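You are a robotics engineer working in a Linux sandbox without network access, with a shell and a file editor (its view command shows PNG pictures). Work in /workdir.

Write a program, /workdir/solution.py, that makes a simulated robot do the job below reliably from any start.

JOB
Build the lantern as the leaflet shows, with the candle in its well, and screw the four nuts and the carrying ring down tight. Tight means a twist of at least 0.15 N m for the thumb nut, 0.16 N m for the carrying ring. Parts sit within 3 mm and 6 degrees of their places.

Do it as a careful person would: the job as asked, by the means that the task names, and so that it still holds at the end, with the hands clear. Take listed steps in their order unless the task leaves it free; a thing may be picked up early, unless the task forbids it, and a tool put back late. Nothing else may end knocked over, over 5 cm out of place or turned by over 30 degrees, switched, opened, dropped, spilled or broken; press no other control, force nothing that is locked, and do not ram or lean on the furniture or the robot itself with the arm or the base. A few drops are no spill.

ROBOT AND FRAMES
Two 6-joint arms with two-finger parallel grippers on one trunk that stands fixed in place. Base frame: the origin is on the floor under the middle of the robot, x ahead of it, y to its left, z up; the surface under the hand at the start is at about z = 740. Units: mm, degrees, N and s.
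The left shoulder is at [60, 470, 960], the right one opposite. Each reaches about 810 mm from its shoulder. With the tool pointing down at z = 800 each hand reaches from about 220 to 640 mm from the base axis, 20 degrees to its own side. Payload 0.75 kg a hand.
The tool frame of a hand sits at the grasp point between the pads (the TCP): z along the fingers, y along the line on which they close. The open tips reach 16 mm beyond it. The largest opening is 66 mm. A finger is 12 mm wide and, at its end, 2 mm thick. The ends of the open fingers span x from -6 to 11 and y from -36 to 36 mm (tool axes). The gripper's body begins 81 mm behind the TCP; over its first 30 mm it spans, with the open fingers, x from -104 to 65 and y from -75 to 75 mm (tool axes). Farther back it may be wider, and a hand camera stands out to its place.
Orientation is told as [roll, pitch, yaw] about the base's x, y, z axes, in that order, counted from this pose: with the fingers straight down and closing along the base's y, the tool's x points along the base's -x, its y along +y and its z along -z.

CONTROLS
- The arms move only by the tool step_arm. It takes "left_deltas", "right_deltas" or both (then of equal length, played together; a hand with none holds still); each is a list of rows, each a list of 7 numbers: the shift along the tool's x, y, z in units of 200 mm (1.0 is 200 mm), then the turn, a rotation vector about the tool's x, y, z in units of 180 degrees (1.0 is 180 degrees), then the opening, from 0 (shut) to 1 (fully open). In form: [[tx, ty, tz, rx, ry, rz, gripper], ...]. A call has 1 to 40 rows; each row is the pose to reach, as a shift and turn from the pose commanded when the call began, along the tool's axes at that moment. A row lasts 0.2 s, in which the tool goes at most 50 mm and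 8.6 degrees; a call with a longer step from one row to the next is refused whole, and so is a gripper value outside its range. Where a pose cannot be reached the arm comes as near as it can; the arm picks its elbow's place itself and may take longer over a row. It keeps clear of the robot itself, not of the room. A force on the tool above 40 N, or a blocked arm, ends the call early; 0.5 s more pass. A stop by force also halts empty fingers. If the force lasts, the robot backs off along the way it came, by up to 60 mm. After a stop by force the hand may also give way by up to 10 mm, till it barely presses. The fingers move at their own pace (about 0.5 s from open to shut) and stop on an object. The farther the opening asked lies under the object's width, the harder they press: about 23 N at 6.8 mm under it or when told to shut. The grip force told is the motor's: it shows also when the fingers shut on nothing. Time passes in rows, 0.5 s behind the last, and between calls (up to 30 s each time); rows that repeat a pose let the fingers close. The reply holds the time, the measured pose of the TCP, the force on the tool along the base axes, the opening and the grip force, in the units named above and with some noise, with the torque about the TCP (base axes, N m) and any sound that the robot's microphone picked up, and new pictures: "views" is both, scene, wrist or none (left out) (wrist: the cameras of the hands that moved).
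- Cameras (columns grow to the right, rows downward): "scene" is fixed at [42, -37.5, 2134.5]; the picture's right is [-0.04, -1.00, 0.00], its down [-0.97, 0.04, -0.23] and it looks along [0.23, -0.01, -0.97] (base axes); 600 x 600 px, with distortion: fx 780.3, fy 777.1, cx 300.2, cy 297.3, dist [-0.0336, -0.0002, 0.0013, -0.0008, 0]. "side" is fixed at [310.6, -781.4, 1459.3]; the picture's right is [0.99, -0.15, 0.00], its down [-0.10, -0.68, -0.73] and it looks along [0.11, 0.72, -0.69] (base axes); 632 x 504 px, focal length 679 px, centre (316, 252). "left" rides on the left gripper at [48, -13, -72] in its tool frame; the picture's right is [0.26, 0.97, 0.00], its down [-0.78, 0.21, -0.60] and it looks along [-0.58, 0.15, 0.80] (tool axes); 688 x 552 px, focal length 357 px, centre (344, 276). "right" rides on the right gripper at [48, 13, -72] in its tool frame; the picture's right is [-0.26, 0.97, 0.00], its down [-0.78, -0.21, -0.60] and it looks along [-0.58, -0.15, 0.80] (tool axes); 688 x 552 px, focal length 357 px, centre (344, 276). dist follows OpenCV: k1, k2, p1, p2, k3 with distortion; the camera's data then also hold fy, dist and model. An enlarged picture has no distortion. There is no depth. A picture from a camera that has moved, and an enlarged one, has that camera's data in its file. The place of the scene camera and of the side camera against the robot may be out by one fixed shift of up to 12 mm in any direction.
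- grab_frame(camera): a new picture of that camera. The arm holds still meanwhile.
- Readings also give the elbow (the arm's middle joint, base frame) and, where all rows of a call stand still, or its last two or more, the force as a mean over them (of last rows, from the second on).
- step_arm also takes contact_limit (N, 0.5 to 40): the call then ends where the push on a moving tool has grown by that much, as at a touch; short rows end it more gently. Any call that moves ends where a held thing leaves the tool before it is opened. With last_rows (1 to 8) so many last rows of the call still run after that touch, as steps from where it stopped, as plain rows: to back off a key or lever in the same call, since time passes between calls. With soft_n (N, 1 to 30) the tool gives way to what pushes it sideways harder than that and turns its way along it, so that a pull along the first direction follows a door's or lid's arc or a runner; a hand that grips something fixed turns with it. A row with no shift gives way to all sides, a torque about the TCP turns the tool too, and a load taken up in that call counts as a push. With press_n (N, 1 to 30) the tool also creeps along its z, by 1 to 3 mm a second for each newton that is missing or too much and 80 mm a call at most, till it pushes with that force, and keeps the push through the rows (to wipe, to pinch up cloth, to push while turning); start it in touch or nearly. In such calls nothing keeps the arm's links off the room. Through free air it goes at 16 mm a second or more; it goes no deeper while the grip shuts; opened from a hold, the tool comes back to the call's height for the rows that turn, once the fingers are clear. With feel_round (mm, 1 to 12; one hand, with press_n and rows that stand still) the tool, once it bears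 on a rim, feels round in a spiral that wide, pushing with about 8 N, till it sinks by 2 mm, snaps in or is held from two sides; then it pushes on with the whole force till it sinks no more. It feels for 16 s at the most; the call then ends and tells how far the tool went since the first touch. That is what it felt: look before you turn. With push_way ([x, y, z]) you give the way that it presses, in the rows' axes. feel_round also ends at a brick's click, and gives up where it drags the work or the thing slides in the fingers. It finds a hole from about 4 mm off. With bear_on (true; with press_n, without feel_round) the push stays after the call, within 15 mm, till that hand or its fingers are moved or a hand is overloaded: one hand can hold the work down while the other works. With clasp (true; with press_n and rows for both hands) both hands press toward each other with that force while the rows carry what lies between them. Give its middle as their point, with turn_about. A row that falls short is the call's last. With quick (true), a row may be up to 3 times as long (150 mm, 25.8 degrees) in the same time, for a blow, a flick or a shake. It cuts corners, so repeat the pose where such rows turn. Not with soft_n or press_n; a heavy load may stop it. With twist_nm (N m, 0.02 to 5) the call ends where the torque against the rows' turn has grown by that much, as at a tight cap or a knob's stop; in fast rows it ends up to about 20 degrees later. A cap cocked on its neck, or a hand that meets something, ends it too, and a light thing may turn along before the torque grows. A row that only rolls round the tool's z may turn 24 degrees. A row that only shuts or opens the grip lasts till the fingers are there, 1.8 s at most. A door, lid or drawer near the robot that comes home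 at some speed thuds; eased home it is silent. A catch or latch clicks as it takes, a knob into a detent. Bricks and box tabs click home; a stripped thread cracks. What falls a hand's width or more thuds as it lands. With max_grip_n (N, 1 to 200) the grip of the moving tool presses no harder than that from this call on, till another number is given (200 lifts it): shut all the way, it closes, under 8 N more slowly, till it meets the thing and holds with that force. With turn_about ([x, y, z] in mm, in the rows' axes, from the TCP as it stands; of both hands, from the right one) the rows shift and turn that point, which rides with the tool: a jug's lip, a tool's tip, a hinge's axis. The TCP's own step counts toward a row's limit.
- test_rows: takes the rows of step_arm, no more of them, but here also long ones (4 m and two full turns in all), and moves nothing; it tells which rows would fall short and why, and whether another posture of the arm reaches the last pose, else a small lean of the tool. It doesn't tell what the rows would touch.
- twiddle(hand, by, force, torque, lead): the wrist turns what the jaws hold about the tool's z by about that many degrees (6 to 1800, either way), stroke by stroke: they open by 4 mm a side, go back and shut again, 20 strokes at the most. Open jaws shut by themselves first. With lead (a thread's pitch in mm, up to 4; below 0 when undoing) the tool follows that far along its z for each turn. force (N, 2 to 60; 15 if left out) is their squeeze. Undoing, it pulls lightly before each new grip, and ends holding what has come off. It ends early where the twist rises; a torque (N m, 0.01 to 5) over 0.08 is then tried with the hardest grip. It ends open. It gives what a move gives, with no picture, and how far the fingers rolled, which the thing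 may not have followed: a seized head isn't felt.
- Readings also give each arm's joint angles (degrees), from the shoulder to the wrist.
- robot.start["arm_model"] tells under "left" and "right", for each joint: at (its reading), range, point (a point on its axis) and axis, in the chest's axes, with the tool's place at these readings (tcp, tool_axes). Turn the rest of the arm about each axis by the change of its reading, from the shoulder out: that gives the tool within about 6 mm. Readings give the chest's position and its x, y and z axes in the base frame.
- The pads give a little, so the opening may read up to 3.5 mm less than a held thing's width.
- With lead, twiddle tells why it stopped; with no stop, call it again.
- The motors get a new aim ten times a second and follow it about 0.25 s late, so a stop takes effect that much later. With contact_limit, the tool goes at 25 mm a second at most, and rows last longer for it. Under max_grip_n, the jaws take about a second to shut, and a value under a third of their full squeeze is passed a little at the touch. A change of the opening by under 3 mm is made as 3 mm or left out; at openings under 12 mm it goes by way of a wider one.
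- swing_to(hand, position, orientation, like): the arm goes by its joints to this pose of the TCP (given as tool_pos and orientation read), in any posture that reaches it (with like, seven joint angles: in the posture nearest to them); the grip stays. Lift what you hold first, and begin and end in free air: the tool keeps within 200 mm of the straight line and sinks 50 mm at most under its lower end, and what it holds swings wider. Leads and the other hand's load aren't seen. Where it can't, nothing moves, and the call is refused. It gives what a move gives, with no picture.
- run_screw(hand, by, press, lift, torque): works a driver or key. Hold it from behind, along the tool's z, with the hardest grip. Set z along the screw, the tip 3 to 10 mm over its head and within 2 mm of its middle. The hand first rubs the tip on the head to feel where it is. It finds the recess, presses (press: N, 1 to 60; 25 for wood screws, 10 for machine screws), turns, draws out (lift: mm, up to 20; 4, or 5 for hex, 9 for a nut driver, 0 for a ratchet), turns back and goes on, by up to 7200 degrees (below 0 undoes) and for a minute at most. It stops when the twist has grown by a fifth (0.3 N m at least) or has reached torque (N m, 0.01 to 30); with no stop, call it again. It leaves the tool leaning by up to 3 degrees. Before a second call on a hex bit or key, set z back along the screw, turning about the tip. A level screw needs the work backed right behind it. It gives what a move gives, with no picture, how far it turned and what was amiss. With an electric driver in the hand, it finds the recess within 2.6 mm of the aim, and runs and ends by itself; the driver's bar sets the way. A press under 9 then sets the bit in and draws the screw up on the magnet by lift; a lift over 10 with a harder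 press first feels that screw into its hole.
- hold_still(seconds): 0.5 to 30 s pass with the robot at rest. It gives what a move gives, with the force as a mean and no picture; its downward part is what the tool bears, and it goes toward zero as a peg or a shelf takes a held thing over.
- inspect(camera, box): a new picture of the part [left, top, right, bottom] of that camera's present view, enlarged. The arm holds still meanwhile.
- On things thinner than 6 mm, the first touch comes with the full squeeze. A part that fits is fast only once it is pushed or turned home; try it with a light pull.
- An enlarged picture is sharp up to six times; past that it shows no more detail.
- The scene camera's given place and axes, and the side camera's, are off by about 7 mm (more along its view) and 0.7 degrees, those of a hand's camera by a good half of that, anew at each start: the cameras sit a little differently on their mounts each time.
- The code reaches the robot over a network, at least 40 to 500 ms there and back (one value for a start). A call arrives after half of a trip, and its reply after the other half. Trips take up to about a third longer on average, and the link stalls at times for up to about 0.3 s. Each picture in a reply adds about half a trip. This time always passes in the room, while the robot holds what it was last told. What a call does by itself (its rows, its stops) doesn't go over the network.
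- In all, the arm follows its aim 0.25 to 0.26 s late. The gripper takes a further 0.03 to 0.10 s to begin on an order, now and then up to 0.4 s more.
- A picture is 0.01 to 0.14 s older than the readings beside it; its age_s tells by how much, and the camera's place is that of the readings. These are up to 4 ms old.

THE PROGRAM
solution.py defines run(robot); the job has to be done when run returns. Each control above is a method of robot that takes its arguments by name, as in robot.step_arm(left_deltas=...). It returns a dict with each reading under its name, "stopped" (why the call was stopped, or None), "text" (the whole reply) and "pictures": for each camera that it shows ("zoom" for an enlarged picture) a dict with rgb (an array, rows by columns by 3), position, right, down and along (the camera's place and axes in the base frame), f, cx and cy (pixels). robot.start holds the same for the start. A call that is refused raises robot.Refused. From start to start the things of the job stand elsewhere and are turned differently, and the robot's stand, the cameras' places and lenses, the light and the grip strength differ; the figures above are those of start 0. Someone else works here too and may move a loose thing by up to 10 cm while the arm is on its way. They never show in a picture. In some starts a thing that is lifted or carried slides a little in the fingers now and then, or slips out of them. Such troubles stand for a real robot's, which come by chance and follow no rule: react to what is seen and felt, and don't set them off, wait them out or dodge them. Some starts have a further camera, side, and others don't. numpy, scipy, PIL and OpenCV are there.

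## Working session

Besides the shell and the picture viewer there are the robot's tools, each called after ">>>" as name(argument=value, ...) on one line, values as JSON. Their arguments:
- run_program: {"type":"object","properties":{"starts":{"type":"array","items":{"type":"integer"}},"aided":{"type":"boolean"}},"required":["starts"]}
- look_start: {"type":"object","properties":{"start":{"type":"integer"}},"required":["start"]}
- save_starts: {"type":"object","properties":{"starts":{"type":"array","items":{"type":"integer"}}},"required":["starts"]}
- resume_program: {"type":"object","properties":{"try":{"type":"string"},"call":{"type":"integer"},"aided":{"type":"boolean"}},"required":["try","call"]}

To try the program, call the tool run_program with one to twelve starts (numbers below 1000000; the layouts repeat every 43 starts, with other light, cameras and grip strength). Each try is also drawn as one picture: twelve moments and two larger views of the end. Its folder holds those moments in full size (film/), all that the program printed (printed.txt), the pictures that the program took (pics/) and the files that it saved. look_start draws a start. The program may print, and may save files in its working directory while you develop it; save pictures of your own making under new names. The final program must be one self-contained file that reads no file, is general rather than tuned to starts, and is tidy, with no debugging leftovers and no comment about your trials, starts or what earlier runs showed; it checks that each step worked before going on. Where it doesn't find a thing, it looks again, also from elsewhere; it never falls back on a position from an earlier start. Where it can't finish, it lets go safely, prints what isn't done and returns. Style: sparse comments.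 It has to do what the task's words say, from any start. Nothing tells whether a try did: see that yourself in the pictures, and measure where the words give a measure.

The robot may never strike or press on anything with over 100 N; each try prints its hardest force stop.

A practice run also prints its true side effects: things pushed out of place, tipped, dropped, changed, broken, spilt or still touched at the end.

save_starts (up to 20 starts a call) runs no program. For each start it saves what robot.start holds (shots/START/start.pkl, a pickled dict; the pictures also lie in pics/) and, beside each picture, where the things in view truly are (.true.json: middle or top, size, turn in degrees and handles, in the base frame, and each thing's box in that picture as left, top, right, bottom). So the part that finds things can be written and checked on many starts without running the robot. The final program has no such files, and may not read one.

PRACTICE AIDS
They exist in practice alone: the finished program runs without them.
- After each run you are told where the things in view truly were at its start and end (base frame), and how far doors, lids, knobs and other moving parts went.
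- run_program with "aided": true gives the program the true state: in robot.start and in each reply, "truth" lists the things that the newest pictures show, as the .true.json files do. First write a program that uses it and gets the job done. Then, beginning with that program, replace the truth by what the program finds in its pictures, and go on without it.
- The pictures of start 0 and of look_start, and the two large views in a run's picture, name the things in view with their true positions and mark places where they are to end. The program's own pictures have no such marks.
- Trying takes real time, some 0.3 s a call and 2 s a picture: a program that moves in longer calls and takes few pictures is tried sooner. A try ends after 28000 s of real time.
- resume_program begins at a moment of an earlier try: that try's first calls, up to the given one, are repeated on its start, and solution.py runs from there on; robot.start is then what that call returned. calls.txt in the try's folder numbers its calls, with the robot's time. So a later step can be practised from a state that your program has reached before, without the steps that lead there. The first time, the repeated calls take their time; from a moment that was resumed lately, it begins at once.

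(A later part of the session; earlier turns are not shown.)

```bash
cd /workdir; ls dev dev/src; wc -l dev/src/*; cat dev/build.sh; cat dev/src/10_geom* dev/src/20_shapes*
```

```text
dev:
__pycache__
build.sh
cal.pkl
col.pkl
dims.py
dry.py
dryall.sh
h.py
hj.py
ld.py
lg
lib0.py
mont.py
mv
p1.py
plot.py
sol.py
src
src_v1
src_v2
src_v3
src_v4
src_v5
src_v6
t1.py
t10.py
t11.py
t12.py
t13.py
t14.py
t2.py
t20.py
t21.py
t22.py
t23.py
t24.py
t25.py
t3.py
t30.py
t4.py
t5.py
t6.py
t7.py
t8.py
t9.py
tab.py
tq.py
vis0.py
x_torque.py

dev/src:
10_geom.py
20_shapes.py
30_view.py
40_world.py
45_find.py
50_arm.py
60_plan.py
70_hands.py
80_job.py
   145 dev/src/10_geom.py
   282 dev/src/20_shapes.py
   162 dev/src/30_view.py
   336 dev/src/40_world.py
   192 dev/src/45_find.py
   241 dev/src/50_arm.py
   228 dev/src/60_plan.py
   239 dev/src/70_hands.py
   532 dev/src/80_job.py
  2357 total
#!/bin/bash
cat /workdir/dev/src/*.py > /workdir/dev/sol.py
from functools import cache

import cv2
import numpy as np
from scipy.optimize import linear_sum_assignment
from scipy.spatial import ConvexHull
from scipy.spatial.transform import Rotation

X, Y, Z = np.eye(3)
SIDE = {"left": -1, "right": 1}
TOOL_DOWN = np.diag([-1.0, 1.0, -1.0])
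CORNERS = [(1, 1), (-1, 1), (-1, -1), (1, -1)]
UPPER, FORE, HAND = float(np.hypot(60, 300)), 300.0, 199.75
MAX_GAP, TIP, TABLE = 66.0, 17.3, 740.0
PAD = np.array([2.0, 0, TIP - 2])
rng = np.random.default_rng(0)


class Trouble(Exception):
    """A step did not work out."""


# ---------------------------------------------------------------- geometry

def norm(v):
    return np.linalg.norm(v, axis=-1)


def unit(v):
    v = np.asarray(v, float)
    return v / (norm(v)[..., None] + 1e-12)


def rot(v):
    return cv2.Rodrigues(np.radians(np.asarray(v, float)))[0]


def rotvec(R):
    return np.degrees(Rotation.from_matrix(R[:3, :3]).as_rotvec())


def pose(p=(0, 0, 0), R=None):
    T = np.eye(4)
    T[:3, 3] = p
    if R is not None:
        T[:3, :3] = R
    return T


def flat(x, y, z, yaw=0.0):
    return pose((x, y, z), rot((0, 0, yaw)))


def inv(T):
    return pose(-T[:3, :3].T @ T[:3, 3], T[:3, :3].T)


def apply(T, P):
    return np.asarray(P, float) @ T[:3, :3].T + T[:3, 3]


def shifted(T, d):
    return pose(d) @ T


def turned(T, turn, about):
    return pose(about) @ pose(R=rot(turn)) @ pose(-np.asarray(about)) @ T


def twist(x):
    return pose(x[:3], rot(x[3:]))


def untwist(T):
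    return np.r_[T[:3, 3], rotvec(T)]


def yaw_of(T):
    return np.degrees(np.arctan2(T[1, 0] - T[0, 1], T[0, 0] + T[1, 1]))


def lean_of(T):
    return np.degrees(np.arccos(np.clip(T[..., 2, 2], -1, 1)))


def wrap(a, period=360):
    return (a + period / 2) % period - period / 2


def heading(deg):
    return np.array([np.cos(np.radians(deg)), np.sin(np.radians(deg)), 0.0])


def skew(v):
    return np.array([[0, -v[2], v[1]], [v[2], 0, -v[0]], [-v[1], v[0], 0]])


def adjoint(T):
    A = np.zeros((6, 6))
    A[:3, :3] = A[3:, 3:] = T[:3, :3]
    A[:3, 3:] = np.radians(skew(T[:3, 3]) @ T[:3, :3])
    return A


def shoulder(hand):
    return np.array([60.0, -470.0 * SIDE[hand], 960.0])


def chain(hand, q):
    """The tool's pose, and each joint's axis and a point on it."""
    s, start = SIDE[hand], shoulder(hand)
    R1 = rot((0, 0, s * q[0]))
    R2 = R1 @ rot((0, q[1], 0))
    R3 = R2 @ rot((0, q[2], 0))
    R4 = R3 @ rot((0, 0, s * q[3]))
    R5 = R4 @ rot((0, q[4], 0))
    elbow = start + R2 @ (60, 0, 300)
    wrist = elbow + FORE * R3[:, 2]
    axes = np.array([s * Z, R1[:, 1], R1[:, 1], s * R3[:, 2], R4[:, 1], s * R5[:, 2]])
    points = np.array([start, start, elbow, wrist, wrist, wrist])
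    return pose(wrist + HAND * R5[:, 2], R5 @ rot((0, 0, s * q[5]))), axes, points


def forward(hand, q):
    return chain(hand, q)[0]


def inverse(hand, T, near=None):
    """Joint angles for one pose or many, with the elbow up; near chooses between the two wrist postures."""
    s = SIDE[hand]
    w = T[..., :3, 3] - HAND * T[..., :3, 2] - shoulder(hand)
    turn = np.arctan2(w[..., 1], w[..., 0])
    bend = np.arccos(np.clip((norm(w) ** 2 - UPPER ** 2 - FORE ** 2) / (2 * UPPER * FORE), -1, 1))
    lift = np.arctan2(norm(w[..., :2]), w[..., 2]) - np.arctan2(FORE * np.sin(bend), UPPER + FORE * np.cos(bend))
    across = np.stack([-np.sin(turn), np.cos(turn), 0 * turn], -1)
    along = np.stack([np.cos(turn) * np.sin(lift + bend), np.sin(turn) * np.sin(lift + bend), np.cos(lift + bend)], -1)
    M = np.stack([np.cross(across, along), across, along], -2) @ T[..., :3, :3]
    crook = np.arctan2(60, 300)
    q = np.degrees(np.stack([s * turn, lift - crook, bend + crook, s * np.arctan2(M[..., 1, 2], M[..., 0, 2]),
                             np.arccos(np.clip(M[..., 2, 2], -1, 1)), s * np.arctan2(M[..., 2, 1], -M[..., 2, 0])], -1))
    if near is not None:
        other = np.r_[q[:3], wrap(q[3] + 180), -q[4], wrap(q[5] + 180)]
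        if abs(wrap(other - near)).sum() < abs(wrap(q - near)).sum():
            return other
    return q


# ---------------------------------------------------------------- shapes

def box(lo, hi):
    return np.array([(x, y, z) for x in (lo[0], hi[0]) for y in (lo[1], hi[1]) for z in (lo[2], hi[2])], float)


def prism(radius, z0, z1, at=(0, 0), top=None, sides=10):
    ring = np.array([heading(a) for a in np.arange(sides) * 360 / sides])
    return np.vstack([ring * radius + (*at, z0), ring * (top or radius) + (*at, z1)])


def square(half, at=(0, 0), depth=None):
    return [(at[0] + a * half, at[1] + b * (depth or half)) for a, b in ((-1, -1), (1, -1), (1, 1), (-1, 1))]


class Solid:
    """A convex hull."""

    def __init__(self, points):
        self.points = np.asarray(points, float)
        planes = np.unique(ConvexHull(self.points).equations.round(6), axis=0)
        self.normals, self.offsets = planes[:, :3], -planes[:, 3]
        self.middle = (self.points.min(0) + self.points.max(0)) / 2
        self.radius = norm(self.points - self.middle).max()

    def hides(self, P, eye, grow=-0.15):
        ray = unit(eye - P)
        rate, room = ray @ self.normals.T, self.offsets + grow - P @ self.normals.T
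        t = room / np.where(abs(rate) < 1e-9, 1e-9, rate)
        enter = np.maximum(np.where(rate <= -1e-9, t, -1e9).max(1), 0.8)
        return enter < np.minimum(np.where(rate > -1e-9, t, 1e9).min(1), norm(eye - P))

    def distance(self, P):
        return (P @ self.normals.T - self.offsets).max(-1)

    @cache
    def skin(self, step):
        """Points on the surface, about step apart."""
        found = [self.points]
        for corners in self.points[ConvexHull(self.points).simplices]:
            n = int(norm(corners - corners[[1, 2, 0]]).max() * 1.3 / step) + 1
            a, b = np.tril_indices(n + 1)
            found.append(np.stack([n - a, a - b, b], 1) @ corners / n)
        P = np.vstack(found)
        first = np.unique(np.round(P / step) @ (1, 1e3, 1e6), return_index=True)[1]
        return P[np.union1d(first, range(len(self.points)))]


class Shape:
    """A part as its creases, the outlines of its round pieces, and convex solids."""

    def __init__(self):
        self.creases, self.rounds, self.solids = [], [], []
        self.groups, self.clear = 0, False

    def line(self, a, b, face, other=None, step=4.0):
        a, b = np.array(a, float), np.array(b, float)
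        n = max(2, round(norm(b - a) / step))
        for t in (np.arange(n) + 0.5) / n:
            self.creases.append([*a + (b - a) * t, *unit(b - a), *face, *(face if other is None else other), self.groups])
        self.groups += 1

    def loop(self, corners, z, face=Z, outer=True, step=4.0):
        for a, b in zip(corners, corners[1:] + corners[:1]):
            out = unit((b[1] - a[1], a[0] - b[0], 0))
            self.line((*a, z), (*b, z), out if face is None else face, out if outer else None, step)

    def circle(self, at, radius, n, face=Z, outer=True):
        for k in range(n):
            out = heading(k * 360 / n)
            first = out if face is None else face
            self.creases.append([*at + radius * out, *np.cross(Z, out), *first, *(out if outer else first),
                                 self.groups + 4 * k // n])
        self.groups += 4

    def cylinder(self, at, radius, z0, z1, n):
        self.rounds += [[*at, z, *Z, radius, self.groups] for z in np.linspace(z0, z1, n)]
        self.groups += 2

    def hoop(self, middle, radius, tube, n):
        outs = [np.array([h[0], 0, h[1]]) for h in map(heading, np.arange(n) * 360 / n)]
        for k, out in enumerate(outs):
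            self.rounds.append([*middle + radius * out, *np.cross(Y, out), tube, self.groups + 2 * (4 * k // n)])
        self.groups += 8
        for a, b in zip(outs[::4], outs[4::4] + outs[:1]):
            self.solid([middle + c * (radius + r) + y * Y for c in (a, b) for r in (-2, 2) for y in (-2, 2)])

    def block(self, lo, hi, step=4.0, foot=True):
        corners = [(lo[0], lo[1]), (hi[0], lo[1]), (hi[0], hi[1]), (lo[0], hi[1])]
        self.loop(corners, hi[2], step=step)
        if foot:
            self.loop(corners, lo[2], face=-Z, step=2 * step)
        self.solid(box(lo, hi))

    def solid(self, points):
        self.solids.append(Solid(points))

    def done(self):
        self.creases = np.array(self.creases).reshape(-1, 13)
        self.rounds = np.array(self.rounds).reshape(-1, 8)
        self.points = np.vstack([s.points for s in self.solids])
        self.middle = (self.points.min(0) + self.points.max(0)) / 2
        self.skin, self.hull = (np.vstack([s.skin(step) for s in self.solids]) for step in (3, 16))
        return self

    def outline(self, eye):
        """Edge points, their directions and their edge numbers, as seen from eye."""
        c = self.creases
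        ray = unit(eye - c[:, :3])
        c = c[np.maximum((ray * c[:, 6:9]).sum(1), (ray * c[:, 9:12]).sum(1)) > (0.0 if self.clear else 0.08)]
        P, G, group = [c[:, :3]], [c[:, 3:6]], [c[:, 12]]
        r = self.rounds
        ray = eye - r[:, :3]
        ray -= (ray * r[:, 3:6]).sum(1, keepdims=True) * r[:, 3:6]
        cos = r[:, 6:7] / (norm(ray)[:, None] + 1e-9)
        ok = cos[:, 0] < 0.8
        r, ray, cos = r[ok], unit(ray[ok]), cos[ok]
        for k, side in enumerate((1, -1)):
            P.append(r[:, :3] + r[:, 6:7] * (cos * ray + side * np.sqrt(1 - cos ** 2) * np.cross(r[:, 3:6], ray)))
            G.append(r[:, 3:6])
            group.append(r[:, 7] + k)
        P, G, group = np.vstack(P), np.vstack(G), np.concatenate(group).astype(int)
        ok = norm(np.cross(unit(eye - P), G)) > (0.04 if self.clear else 0.12)
        return P[ok], G[ok], group[ok]


def base_shape():
    s = Shape()
    s.block((-72, -72, 0), (72, 72, 24))
    s.circle(24 * Z, 23.4, 24, outer=False)
    for a, b in CORNERS:
        at = (50 * a, 50 * b)
        s.loop(square(11.7, at), 24, outer=False, step=5)
        s.cylinder(at, 2.75, 45, 140, 16)
        s.cylinder(at, 2.9, 149, 153, 3)
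        s.solid(prism(2.7, 24, 157, at, sides=6))
    return s.done()


def post_shape():
    s = Shape()
    w, g, k = 10.87, 2.05, 6.2
    s.loop([(-w, -w), (w, -w), (w, -g), (k, -g), (k, g), (w, g), (w, w), (g, w), (g, k), (-g, k), (-g, w), (-w, w)],
           120, step=2.5)
    s.circle(120 * Z, 3.45, 12, outer=False)
    s.loop(square(w), 0, face=-Z, step=3)
    for a, b in CORNERS:
        s.line((a * w, b * w, 0), (a * w, b * w, 120), a * X, b * Y, step=6)
    for a in (-g, g):
        s.line((w, a, 0), (w, a, 120), X, step=10)
        s.line((a, w, 0), (a, w, 120), Y, step=10)
    s.solid(box((-w, -w, 0), (w, w, 120)))
    return s.done()


def board_shape():
    s = Shape()
    s.block((-59.8, -59.8, 0), (59.8, 59.8, 10))
    for a, b in CORNERS:
        s.solid(prism(2.5, 10, 36, (35 * a, 35 * b), sides=4))
    return s.done()


def rack_shape():
    s = Shape()
    s.block((-99.8, -57.9, 0), (99.8, 57.9, 20))
    return s.done()


def roof_shape():
    s = Shape()
    s.block((-68, -68, 0), (68, 68, 8))
    for a, b in CORNERS:
        s.circle(np.array([50 * a, 50 * b, 8.0]), 3.85, 12, outer=False)
    s.block((-16.9, -16.9, 8), (16.9, 16.9, 43.9), step=3, foot=False)
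    s.solid(np.vstack([box((-34, -34, 7), (34, 34, 8)), box((-16, -16, 8), (16, 16, 17))]))
    s.cylinder((0, 0), 3.05, 48, 65, 6)
    s.solid(prism(3, 44, 68, sides=6))
    return s.done()


def pane_shape():
    s = Shape()
    s.clear = True
    rim = [(43.5, 2), (43.5, 85), (43.5, 111.6), (41.5, 113.6), (20, 113.6)]
    rim = [(41.5, 0)] + rim + [(-x, z) for x, z in rim[::-1]] + [(-41.5, 0)]
    for face in (Y, -Y):
        def bar(x0, z0, x1, z1):
            s.line((x0, 1.55 * face[1], z0), (x1, 1.55 * face[1], z1), face, step=6)
        for up in (1, -1):
            bar(-31, 56.8 + up * 50.8, 31, 56.8 + up * 50.8)
            for a in (1, -1):
                bar(a * 2.45, 56.8, a * 37.4, 56.8 + up * 50.8)
                bar(0, 56.8 + up * 3.55, a * 32.5, 56.8 + up * 50.8)
        for (x0, z0), (x1, z1) in zip(rim, rim[1:] + rim[:1]):
            out = unit((z1 - z0, 0, x0 - x1))
            s.line((x0, 1.5 * face[1], z0), (x1, 1.5 * face[1], z1), unit(30 * face + out), out, 3 if z0 + z1 > 180 else 5)
    for a in (1, -1):
        s.line((a * 43.5, -1.2, 111.6), (a * 43.5, 1.2, 111.6), unit((a, 0, 1)), step=0.4)
        s.line((a * 41.5, -1.2, 113.6), (a * 41.5, 1.2, 113.6), Z, step=0.6)
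    s.solid(box((-43.5, -1.5, 0), (43.5, 1.5, 113.6)))
    return s.done()


def nut_shape():
    s = Shape()
    s.circle(13 * Z, 10.1, 24)
    s.circle(3 * Z, 10.2, 24, face=-Z)
    s.circle(13 * Z, 3.4, 16, outer=False)
    s.cylinder((0, 0), 10.3, 5, 11, 3)
    s.solid(np.vstack([prism(10.1, 3, 13), prism(7, 0, 3)]))
    return s.done()


def cowl_shape():
    s = Shape()
    s.circle(9 * Z, 27, 36)
    s.circle(0 * Z, 27, 36, face=-Z)
    s.circle(16 * Z, 3.75, 12, outer=False)
    s.solid(np.vstack([prism(26.8, 0, 9), prism(5, 9, 16)]))
    return s.done()


def candle_shape():
    s = Shape()
    s.circle(61.5 * Z, 21.8, 32)
    s.circle(62 * Z, 18, 24, outer=False)
    s.circle(0 * Z, 22, 32, face=-Z)
    s.cylinder((0, 0), 22, 6, 56, 10)
    s.solid(prism(21.6, 0, 61.8))
    s.solid(prism(3, 60, 76, sides=4))
    return s.done()


def ring_shape():
    s = Shape()
    s.circle(10.8 * Z, 11.9, 28)
    s.circle(0 * Z, 11.9, 28, face=-Z)
    s.circle(0 * Z, 3.35, 8, face=-Z, outer=False)
    s.cylinder((0, 0), 11.9, 2, 9, 4)
    s.solid(np.vstack([prism(11.8, 0, 10.8), prism(3, 11, 13.5)]))
    s.hoop(28.7 * Z, 15, 2.9, 40)
    return s.done()


def leaflet_shape():
    s = Shape()
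    up, face = np.array([151.5, 0, 262.4]), np.array([-0.866, 0, 0.5])
    corners = [214 * Y, -214 * Y, up - 214 * Y, up + 214 * Y]
    for a, b in zip(corners, corners[1:] + corners[:1]):
        s.line(a, b, face, step=12)
    s.solid([c - depth * face for c in corners for depth in (0, 3)])
    return s.done()


def fingertips_shape(gap):
    s = Shape()
    for side in (1, -1):
        for edge in (((9.6, 0.1, 17.3), (-2.3, -0.1, 17.0)), ((-2.3, -0.1, 17.0), (-17.0, 3.9, -25)),
                     ((7.4, 2.3, 17.3), (13.1, 13.4, -10))):
            s.line(*((np.array(edge) + gap / 2 * Y) * (1, side, 1)), unit((1, 0, -1)), step=2)
    s.solid(box((-1, -1, 0), (1, 1, 1)))
    s.clear = True
    return s.done()


def finger_solid(side):
    levels = ((TIP, -2.5, 9.8, 0, 2.3), (-38, -22, 24, 3, 24), (-52, -27, 27, 4, 26), (-81, -19, 19, 5, 26))
    return Solid([(x, side * y, z) for z, x0, x1, y0, y1 in levels for x in (x0, x1) for y in (y0, y1)])


SHAPES = {"base": base_shape(), "post": post_shape(), "board": board_shape(), "rack": rack_shape(),
          "roof": roof_shape(), "pane": pane_shape(), "nut": nut_shape(), "cowl": cowl_shape(),
          "candle": candle_shape(), "ring": ring_shape(), "leaflet": leaflet_shape()}
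FINGERS = {side: finger_solid(side) for side in (1, -1)}
PALM = [Solid(box((-20, -76, -106), (30, 76, -81))), Solid(box((-119, -22, -140), (25, 22, -94))),
        Solid(box((-32, -32, -225), (32, 32, -100)))]
LENS = Solid(box((20, -26, -96), (65, 26, -74)))
LIMB = Solid(box((-30, -30, -20), (30, 30, 320)))
PLATFORM = Solid(box((-400, -640, 700), (168, 640, 836)))
```

```bash
cd /workdir; cat dev/src/30_view.py dev/src/40_world.py
```

```text
# ---------------------------------------------------------------- pictures

class View:
    LINEAR = ((np.arange(256) / 255.0) ** 2.2).astype(np.float32)

    def __init__(self, picture):
        self.rgb = np.ascontiguousarray(picture["rgb"])
        self.h, self.w = self.rgb.shape[:2]
        U, _, V = np.linalg.svd(np.array([picture["right"], picture["down"], picture["along"]]).T)
        self.told = pose(picture["position"], U @ V)
        self.f = np.array([picture["f"], picture.get("fy", picture["f"])])
        self.c = np.array([picture["cx"], picture["cy"]]) - 0.5
        self.dist = picture.get("dist")
        self.linear = cv2.GaussianBlur(self.LINEAR[self.rgb], (0, 0), 0.7)
        self.soft = cv2.GaussianBlur(self.rgb.astype(np.float32), (0, 0), 0.9)
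        self.fields = {}

    def pixels(self, P):
        x = P[..., :2] / np.maximum(P[..., 2:], 1e-3)
        if self.dist is not None:
            k1, k2, p1, p2, k3 = self.dist
            a, b = x[..., 0], x[..., 1]
            r = np.minimum(a * a + b * b, 2)
            x = np.stack([a * k + 2 * p1 * a * b + p2 * (r + 2 * a * a),
                          b * k + p1 * (r + 2 * b * b) + 2 * p2 * a * b], -1)
        return x * self.f + self.c

    def inside(self, uv, border=3):
        return ((uv > border) & (uv < (self.w - 1 - border, self.h - 1 - border))).all(-1)

    def lookup(self, image, uv):
        uv = np.asarray(uv)
        u = np.clip(np.rint(uv[..., 0]), 0, self.w - 1).astype(np.intp)
        v = np.clip(np.rint(uv[..., 1]), 0, self.h - 1).astype(np.intp)
        return image[v, u]

    def edge_field(self, blur):
        """Edge directions as doubled-angle vectors, so that clutter cancels when they are blurred."""
        if not self.fields:
            gx, gy = (cv2.Sobel(self.soft, cv2.CV_32F, a, 1 - a, scale=1 / 8) for a in (1, 0))
            xx, xy, yy = (gx * gx).mean(2), (gx * gy).mean(2), (gy * gy).mean(2)
            self.grain = max(0.35, float(np.sqrt(np.percentile(xx + yy, 40))))
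            scale = xx + yy + (3.5 * self.grain + 0.01 * self.soft.mean(2)) ** 2
            self.fields[0] = np.dstack([(xx - yy) / scale, 2 * xy / scale])
        if blur not in self.fields:
            self.fields[blur] = cv2.GaussianBlur(self.fields[0], (0, 0), blur) * max(1.0, 0.6 * blur)
        return self.fields[blur]

    def edges_across(self, uv, normal, reach=5):
        """Offsets and strengths of the edges that cross each normal."""
        self.edge_field(0)
        steps = np.arange(-reach - 1, reach + 1.01, 0.5)
        along = normal[:, ::-1] * (-1, 1)
        strips = []
        for a in (-1.5, 0, 1.5):
            at = ((uv + a * along)[:, None] + steps[None, :, None] * normal[:, None]).astype(np.float32)
            strips.append(cv2.remap(self.linear, at[..., 0], at[..., 1], cv2.INTER_CUBIC,
                                    borderMode=cv2.BORDER_REPLICATE))
        strip = np.maximum(np.mean(strips, 0), 0)
        slope = norm(strip[:, 3:-1] - strip[:, 1:-3])
        level = 255 * strip ** (1 / 2.2)
        strength = norm(level[:, 3:-1] - level[:, 1:-3])[:, 1:-1] / np.sqrt(3) / self.grain
        a, b, c = slope[:, :-2], slope[:, 1:-1], slope[:, 2:]
        peak = (b >= a) & (b > c) & (strength > 1.8)
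        sideways = np.abs(255 * np.maximum(strips[0], 0) ** (1 / 2.2) - 255 * np.maximum(strips[2], 0) ** (1 / 2.2))
        peak &= sideways[:, 3:-3].mean(2) / 3 / self.grain < 0.5 * strength + 0.3
        offset = steps[3:-3] + 0.25 * (a - c) / np.minimum(a - 2 * b + c, -1e-9) * peak
        return offset, np.where(peak, strength / (strength + 4), 0)


class Fit:
    """A shape's pose in a picture, as a twist away from where it was expected."""

    def __init__(self, x, info=None, hit=(), uv=(), surprise=0.0):
        self.x, self.info, self.hit, self.uv, self.surprise = x, info, hit, uv, surprise
        self.hits, self.count = int(np.sum(hit)), len(hit)
        self.share = self.hits / max(self.count, 1)
        self.merit = self.hits - 0.5 * self.count

    def passes(self, least):
        return self.hits >= 12 and self.share >= least and self.surprise < (80 if self.hits > 10 + 0.7 * self.count else 30)


def project_edges(view, T, P, G):
    """Pixels, normals and their change with a twist of the shape, for its edge points P along G."""
    Pc = apply(T, P)
    uv = view.pixels(Pc)
    x, y, z = Pc.T
    D = np.zeros((len(P), 2, 3))
    D[:, 0, 0], D[:, 1, 1] = view.f[0] / z, view.f[1] / z
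    D[:, 0, 2], D[:, 1, 2] = -view.f[0] * x / z ** 2, -view.f[1] * y / z ** 2
    D = D @ T[:3, :3]
    normal = unit(np.einsum("nij,nj->ni", D, G))[:, ::-1] * (1, -1)
    return uv, normal, np.concatenate([D, np.radians(np.cross(P[:, None], D))], 2)


def search(view, T, P, G, cov, tries):
    """Twists, drawn from the prior and annealed, that lay the edge points on edges of the picture."""
    keep = rng.permutation(len(P))[:160]
    uv, normal, J = project_edges(view, T, P[keep], G[keep])
    spread = np.sqrt(np.einsum("nij,jk,nik->", J, cov, J) / len(uv))
    if spread < 1.2:
        return [np.zeros(6)]
    wanted = np.stack([normal[:, 0] ** 2 - normal[:, 1] ** 2, 2 * normal[:, 0] * normal[:, 1]], 1).astype(np.float32)
    prior = np.linalg.inv(cov)
    motion = np.einsum("nij,nik->jk", J, J) / len(uv)
    J = J.reshape(-1, 6).T
    xs = 1.2 * rng.standard_normal((int(tries * np.clip(spread / 8, 0.3, 3)), 6)) @ np.linalg.cholesky(cov).T
    xs[0] = 0
    for blur in [b for b in (8, 5, 3, 3, 2, 2) if b < spread / 3] + [1.5, 1, 1]:
        at = uv + (xs @ J).reshape(len(xs), -1, 2)
        score = (view.lookup(view.edge_field(blur), at) * wanted).sum(2) * view.inside(at, 0)
        score = score.mean(1) - 0.004 * np.einsum("ni,ij,nj->n", xs, prior, xs)
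        order = xs[np.argsort(-score)[:400]]
        best, free = [], np.ones(len(order), bool)
        while free.any() and len(best) < 24:
            best.append(order[free.argmax()])
            d = order - best[-1]
            free &= np.einsum("ni,ij,nj->n", d, motion, d) > (0.8 * blur) ** 2
        step = np.linalg.cholesky(np.linalg.inv(4 * motion / blur ** 2 + 3 * prior))
        counts = np.ceil(tries / 10 / (1 + np.arange(len(best)))).astype(int) + 10
        xs = np.repeat(best, counts, 0)
        xs = np.vstack([best, xs + rng.standard_normal(xs.shape) @ step.T])
    return best[:3] + [np.zeros(6)]


def refine(view, T, edges, cov, x):
    prior = np.linalg.inv(cov)
    for round_, widths in enumerate([(2.5, 2, 1.5)] + 3 * [(1.5, 1, 1)]):
        at = T @ twist(x)
        P, G, group = edges(at)
        if len(P) < 8:
            return Fit(x)
        uv, normal, J = project_edges(view, at, P, G)
        J = np.einsum("ni,nij->nj", normal, J)
        offset, strength = view.edges_across(uv, normal)
        rows, dx = np.arange(len(P)), np.zeros(6)
        for width in widths:
            miss = offset - (J @ dx)[:, None]
            k = (strength * np.exp(-0.5 * (miss / width) ** 2)).argmax(1)
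            weight = strength[rows, k] / (1 + (miss[rows, k] / (0.6 * width)) ** 2) ** 2
            # the points of one edge share much of their error
            weight /= 0.3 ** 2 + 0.2 ** 2 * np.bincount(group, weight)[group]
            info = J.T @ (weight[:, None] * J)
            dx = np.linalg.solve(info + prior, J.T @ (weight * offset[rows, k]) - prior @ x)
        x = untwist(twist(x) @ twist(dx))
        if round_ and np.std(J @ dx) < 0.3:
            break
    hit = (strength[rows, k] > 0.35) & (abs(offset[rows, k] - J @ dx) < 0.9)
    return Fit(x, info, hit, uv, float(x @ prior @ x))


def match(view, T, edges, cov, spread, tries=2500):
    """The best fit of a shape expected at T in the camera's frame; edges(T) gives its visible edge points."""
    P, G, _ = edges(T)
    if len(P) < 8:
        return Fit(np.zeros(6))
    fits = [refine(view, T, edges, cov, x) for x in search(view, T, P, G, spread, tries)]
    return max(fits, key=lambda f: f.hits - 0.3 * f.count - 0.3 * f.surprise)


# ---------------------------------------------------------------- what is where

FIT_NOISE = np.diag([0.08, 0.08, 0.08, 0.03, 0.03, 0.03]) ** 2
EDGE_ON_NOISE = np.diag([1.5, 0.08, 1.5, 0.03, 1.5, 0.03]) ** 2
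ROUGH_NOISE = np.diag([1, 1, 2, 0.4, 0.4, 0.3]) ** 2


class Frame:
    """A pose in its parent's frame. Its error is six states of the world's Kalman filter."""

    def __init__(self, world, local, parent, sd):
        self.world, n = world, len(world.P)
        self.at = slice(n, n + 6)
        world.P = np.pad(world.P, (0, 6))
        world.frames.append(self)
        self.put(local, parent, sd)

    @property
    def T(self):
        return self.local if self.parent is None else self.parent.T @ self.local

    @property
    def p(self):
        return self.T[:3, 3]

    def put(self, local, parent, sd):
        self.local, self.parent = local, parent
        self.world.P[self.at] = self.world.P[:, self.at] = 0
        self.loosen(sd)

    def loosen(self, sd, about=np.eye(4)):
        A = adjoint(about)
        self.world.P[self.at, self.at] += A @ np.diag(np.square(sd)) @ A.T

    def attach(self, parent):
        local, J = self.T, self.jacobian()
        if parent is not None:
            local, J = inv(parent.T) @ local, self.jacobian_in(parent)
        A = np.eye(len(self.world.P))
        A[self.at] = J
        self.local, self.parent, self.world.P = local, parent, A @ self.world.P @ A.T

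    def own_jacobian(self):
        return np.eye(6)

    def jacobian(self):
        J = np.zeros((6, len(self.world.P)))
        if self.parent is not None:
            J = adjoint(inv(self.local)) @ self.parent.jacobian()
        J[:, self.at] = self.own_jacobian()
        return J

    def jacobian_in(self, other):
        return self.jacobian() - adjoint(inv(self.T) @ other.T) @ other.jacobian()

    def doubt_in(self, other):
        H = self.jacobian_in(other)
        return H @ self.world.P @ H.T

    def correct(self, x):
        self.local = self.local @ twist(x)

    def under(self, other):
        return self is other or (self.parent is not None and self.parent.under(other))


class Joints(Frame):
    """The wrist's flange, from the joints' readings and their unknown offsets."""

    def __init__(self, world, hand, q):
        self.hand, self.q, self.offsets = hand, q, np.zeros(6)
        root = Frame(world, pose(shoulder(hand)), None, (4, 4, 4, 0.3, 0.3, 0.3))
        super().__init__(world, np.eye(4), root, (1, 1, 1.3, 2, 2.5, 2.5))
        self.correct(0)

    def correct(self, x):
        self.offsets = self.offsets + x
        self.local = shifted(forward(self.hand, self.q + self.offsets), -shoulder(self.hand))

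    def own_jacobian(self):
        T, axes, points = chain(self.hand, self.q + self.offsets)
        return np.hstack([np.radians(np.cross(axes, T[:3, 3] - points)) @ T[:3, :3], axes @ T[:3, :3]]).T


class Body(Frame):
    def __init__(self, world, kind):
        super().__init__(world, np.eye(4), None, np.ones(6))
        self.kind, self.shape = kind, SHAPES[kind]
        self.found, self.tumbled, self.ferried, self.seat, self.pinch = False, False, 0, None, None

    @property
    def middle(self):
        return apply(self.T, self.shape.middle)

    def solids(self):
        return [(self.T, s) for s in self.shape.solids]

    def load(self):
        """This body and all that stands on it."""
        return [self] + [b for group in self.world.parts.values() for b in group if b is not self and b.under(self)]

    def nudge(self, shift, turn, lift=0.0, lean=0.0):
        """Allows for a move along the table, and perhaps a little off it."""
        self.loosen((shift, shift, lift, lean, lean, turn), inv(self.T) @ pose(self.middle))
        if lean_of(self.T) > 30:
            self.loosen((0.3, 0.3, 0.3, 2, 2, 12))

    def slacken(self, by, slide=0):
        """Allows for a held body's shifting and turning between the pads."""
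        turn = 0.4 if self.kind in ("nut", "cowl") else 1.0
        sd = by * np.array([0.8, 0.25, 0.6, turn, turn, 0.5 * turn]) + slide * np.array([2, 0, 2, 0, 6, 0])
        self.loosen(sd, inv(self.local) @ pose(PAD))
        self.loosen((0, 0, 0, 0, 0, 6 * by * (self.kind == "ring")))

    def square(self, tool):
        """Allows for the pads' laying a held body flat between them."""
        local = inv(tool.T) @ self.T
        at, squeezed = apply(local @ self.pinch, PAD), local[:3, :3] @ self.pinch[:3, 1]
        self.put(shifted(turned(local, np.degrees(np.cross(squeezed, Y)), at), -at[1] * Y), tool, np.zeros(6))
        self.slacken(1.5)

    def mishaps(self):
        """Shifts and widens the estimate, in turn, for each way in which the body may have slipped or been pushed."""
        P, local, held = self.world.P, self.local, self.parent in self.world.tools
        for level, sag in ((1, 0), (3, 0), (1.5, 13), (1.5, 24))[:4 if held else 2]:
            self.world.P = P.copy()
            if held:
                self.local = shifted(local, -sag * self.parent.T[2, :3] * (1, 0, 1))
                self.slacken(2.5, level)
            else:
                self.nudge(3.4 * level, 7 * level, *2 * [0.7 * level * (self.parent is not None)])
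            yield level + sag / 12

    def rest(self, T, shift=2.0, turn=2.0):
        self.put(T, None, np.zeros(6))
        self.nudge(shift, turn, *((0.1, 0.03) if lean_of(T) < 1 else (0.7, 6)))
        self.seat = None
        for body in self.load():
            body.found = True

    def forget(self):
        self.put(self.T, None, np.ones(6))
        self.seat = None
        for body in self.load():
            body.found = False


class Seat:
    """Where a part belongs, and how far above that it first meets what guides it."""

    def __init__(self, kind, parent, local, period, entry):
        self.kind, self.parent, self.local, self.period, self.entry = kind, parent, local, period, entry
        self.bite = {"ring": 1.3, "nut": 2.5, "candle": 2.5}.get(kind, 4.5)
        self.leeway = 6.0 if kind == "pane" else 2.9
        self.thread, self.tight = kind in ("nut", "ring"), False

    @property
    def T(self):
        return self.parent.T @ self.local

    @property
    def body(self):
        return next((b for b in self.parent.world.parts[self.kind] if b.seat is self), None)

    @property
    def holder(self):
        return self.parent.parent or self.parent

    @property
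    def done(self):
        return self.body is not None and self.tight == self.thread

    @property
    def empty(self):
        return not any(b.found and b.parent not in b.world.tools and norm(b.p - self.T[:3, 3]) < 15
                       for b in self.parent.world.parts[self.kind])

    def targets(self, T=None):
        T = self.T if T is None else T
        return [T @ flat(0, 0, (self.entry - 4) * self.thread, yaw) for yaw in range(0, 360, self.period or 15)]

    def nearest(self, body):
        yaw = yaw_of(inv(self.T) @ body.T)
        return self.T @ flat(0, 0, 0, yaw - wrap(yaw, self.period) if self.period else yaw)

    def miss(self, body):
        return untwist(inv(self.nearest(body)) @ body.T)

    def sunk(self, body):
        """How far a body's foot has gone in; of a wide one, its highest corner."""
        P = body.shape.points * (self.kind in ("pane", "roof"))
        return self.entry - apply(inv(self.T) @ body.T, P[P[:, 2] < 0.1])[:, 2].max()

    def guides(self, body):
        x = self.miss(body)
        return (norm(x[:2]) < self.leeway + 0.6 and 0.6 * self.bite < self.sunk(body) < self.entry + 4
                and norm(x[3:5]) < 12 and abs(x[5]) < (25 if self.kind == "post" else 6))

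    def holds(self, body):
        x = self.miss(body)
        return norm(x[:2]) < self.leeway and abs(x[2]) < 2.7 and norm(x[3:]) < 5.5

    def takes(self, body):
        return self.guides(body) if self.thread else self.holds(body)


class World:
    def __init__(self):
        self.P, self.frames, self.arms = np.zeros((0, 0)), [], {}
        self.parts = {kind: [Body(self, kind) for _ in range(4 if kind in ("post", "pane", "nut") else 1)]
                      for kind in SHAPES}
        base, roof, board, rack = map(self.one, ("base", "roof", "board", "rack"))
        self.seats = {
            "post": [Seat("post", base, flat(50 * a, 50 * b, 19, 180 + 90 * k), 360, 138) for k, (a, b) in enumerate(CORNERS)],
            "candle": [Seat("candle", base, flat(0, 0, 19), 0, 5)],
            "pane": [Seat("pane", base, flat(0, 0, 24, 90 * k) @ flat(0, 50, 0), 180, 115) for k in range(4)],
            "roof": [Seat("roof", base, flat(0, 0, 139), 90, 18)],
            "cowl": [Seat("cowl", roof, flat(0, 0, 44), 0, 24)],
            "nut": [Seat("nut", base, flat(50 * a, 50 * b, 147), 0, 10) for a, b in CORNERS],
            "ring": [Seat("ring", roof, flat(0, 0, 60), 0, 8)]}
        self.slots = {"post": [Seat("post", board, flat(35 * a, 35 * b, 10), 90, 26) for a, b in CORNERS],
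                      "pane": [Seat("pane", rack, flat(x, 0, 6, 90), 180, 14) for x in (-75, -25, 25, 75)]}
        for kind, sd in (("post", (0.5, 0.5, 0.2, 0.1, 0.1, 1)), ("pane", (1, 0.4, 0.2, 1, 0.1, 0.3))):
            for body, slot in zip(self.parts[kind], self.slots[kind]):
                body.put(slot.local, slot.parent, sd)

    @property
    def bodies(self):
        return [b for group in self.parts.values() for b in group if b.found]

    @property
    def tools(self):
        return [arm.tool for arm in self.arms.values()]

    def one(self, kind):
        return self.parts[kind][0]

    def absorb(self, H, cov, x, info):
        """Takes in the best twist x of a measurement with the prior cov and the information info."""
        prior = np.linalg.inv(cov)
        gain = self.P @ H.T @ prior
        self.P = self.P - gain @ (cov - np.linalg.inv(info + prior)) @ gain.T
        self.P = (self.P + self.P.T) / 2
        step = gain @ x
        for frame in self.frames:
            frame.correct(step[frame.at])

    def assume(self, body, T, sd):
        """Takes in that a body lies within sd of the pose T, which rides with its parent."""
        H = body.jacobian_in(body.parent)
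        cov, info = H @ self.P @ H.T + FIT_NOISE, np.diag(1 / np.square(sd))
        self.absorb(H, cov, np.linalg.solve(info + np.linalg.inv(cov), info @ untwist(inv(body.T) @ T)), info)

    def screens(self, camera, but=()):
        """What may hide an edge: solids in the camera's frame, each with a margin."""
        back = inv(camera.T)
        found = [(back @ T, s, 0.5) for b in self.bodies if b not in but and not b.shape.clear for T, s in b.solids()]
        found.append((back, PLATFORM, 3))
        for arm in self.arms.values():
            if camera is arm.camera:
                found += [(back @ T, s, -2 if but and but[0].shape.clear else 0.6) for T, s in arm.fingers(arm.T)]
            else:
                found += [(back @ T, s, 5) for T, s in arm.solids()]
        return found

    @staticmethod
    def unhidden(view, P, screens):
        """Which of the points P, in the camera's frame, show in the view."""
        ok = (P[:, 2] > 15) & view.inside(view.pixels(P))
        rays, far = unit(P), norm(P)
        for T, solid, margin in screens:
            middle = apply(T, solid.middle)
            reach = solid.radius + margin
            near = ok & (norm(np.cross(rays, middle)) < reach) & (far > norm(middle) - reach)
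            if near.any():
                back = inv(T)
                ok[near] = ~solid.hides(apply(back, P[near]), back[:3, 3], margin)
        return ok

    def edges(self, view, parts, screens):
        """A function that gives the visible edge points of some rigidly joined shapes at a pose."""
        def visible(T):
            found = []
            for k, (shape, local) in enumerate(parts):
                P, G, group = shape.outline(inv(T @ local)[:3, 3])
                found.append((apply(local, P), G @ local[:3, :3].T, group + 100 * k))
            P, G, group = map(np.concatenate, zip(*found))
            own = [(T @ local, s, -0.15) for shape, local in parts if not shape.clear for s in shape.solids]
            ok = self.unhidden(view, apply(T, P), screens + own)
            return P[ok], G[ok], group[ok]
        return visible

    def fit(self, view, camera, bodies, noise=FIT_NOISE, near=None):
        """Fits bodies as one rigid group, looking no farther than near (mm and degrees) if that is given."""
        first = bodies[0]
        H = first.jacobian_in(camera)
        cov = spread = H @ self.P @ H.T + noise
        if near is not None:
            A = adjoint(pose(first.shape.middle))
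            spread = np.linalg.inv(np.linalg.inv(cov) + np.linalg.inv(A @ np.diag(np.repeat(near, 3) ** 2.0) @ A.T))
        edges = self.edges(view, [(b.shape, inv(first.T) @ b.T) for b in bodies], self.screens(camera, bodies))
        fit = match(view, inv(camera.T) @ first.T, edges, cov, spread)
        fit.H, fit.cov = H, cov
        return fit

    def prefer(self, view, camera, body, others, bonus, noise=FIT_NOISE):
        """Moves a body to one of some other local poses if that fits clearly better. Tells whether it did."""
        options, scores = [body.local] + others, []
        for body.local in options:
            fit = self.fit(view, camera, [body], noise)
            scores.append(fit.hits - 0.65 * fit.count - 0.3 * fit.surprise + bonus * (not scores))
        body.local = options[int(np.argmax(scores))]
        return body.local is not options[0]

    def rewind(self, view, camera, body):
        """Turns a body's estimate about its axis to where it fits best."""
        body.loosen((0, 0, 0, 0, 0, 8))
        self.prefer(view, camera, body, [body.local @ flat(0, 0, 0, yaw) for yaw in range(20, 180, 20)], 0)

    def measure(self, view, camera, bodies, least=0.55, wary=False, **options):
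        """As fit, and a good fit corrects the estimate. If wary, a poor fit gives way to a clearly better one farther off."""
        body, fit = bodies[0], self.fit(view, camera, bodies, **options)
        fit.good, kept = fit.passes(least), (self.P, body.local)
        for level in body.mishaps() if wary else ():
            if fit.good and fit.share > 0.72:
                break
            other = self.fit(view, camera, bodies, **options)
            better = other.merit > fit.merit + fit.good * (4 + 0.08 * fit.count)
            if better and other.passes(least + 0.08) and other.hits > 12 + 4 * level:
                fit, other.good, kept = other, True, (self.P, body.local)
        self.P, body.local = kept
        if fit.good:
            self.absorb(fit.H, fit.cov, fit.x, fit.info)
        return fit
```

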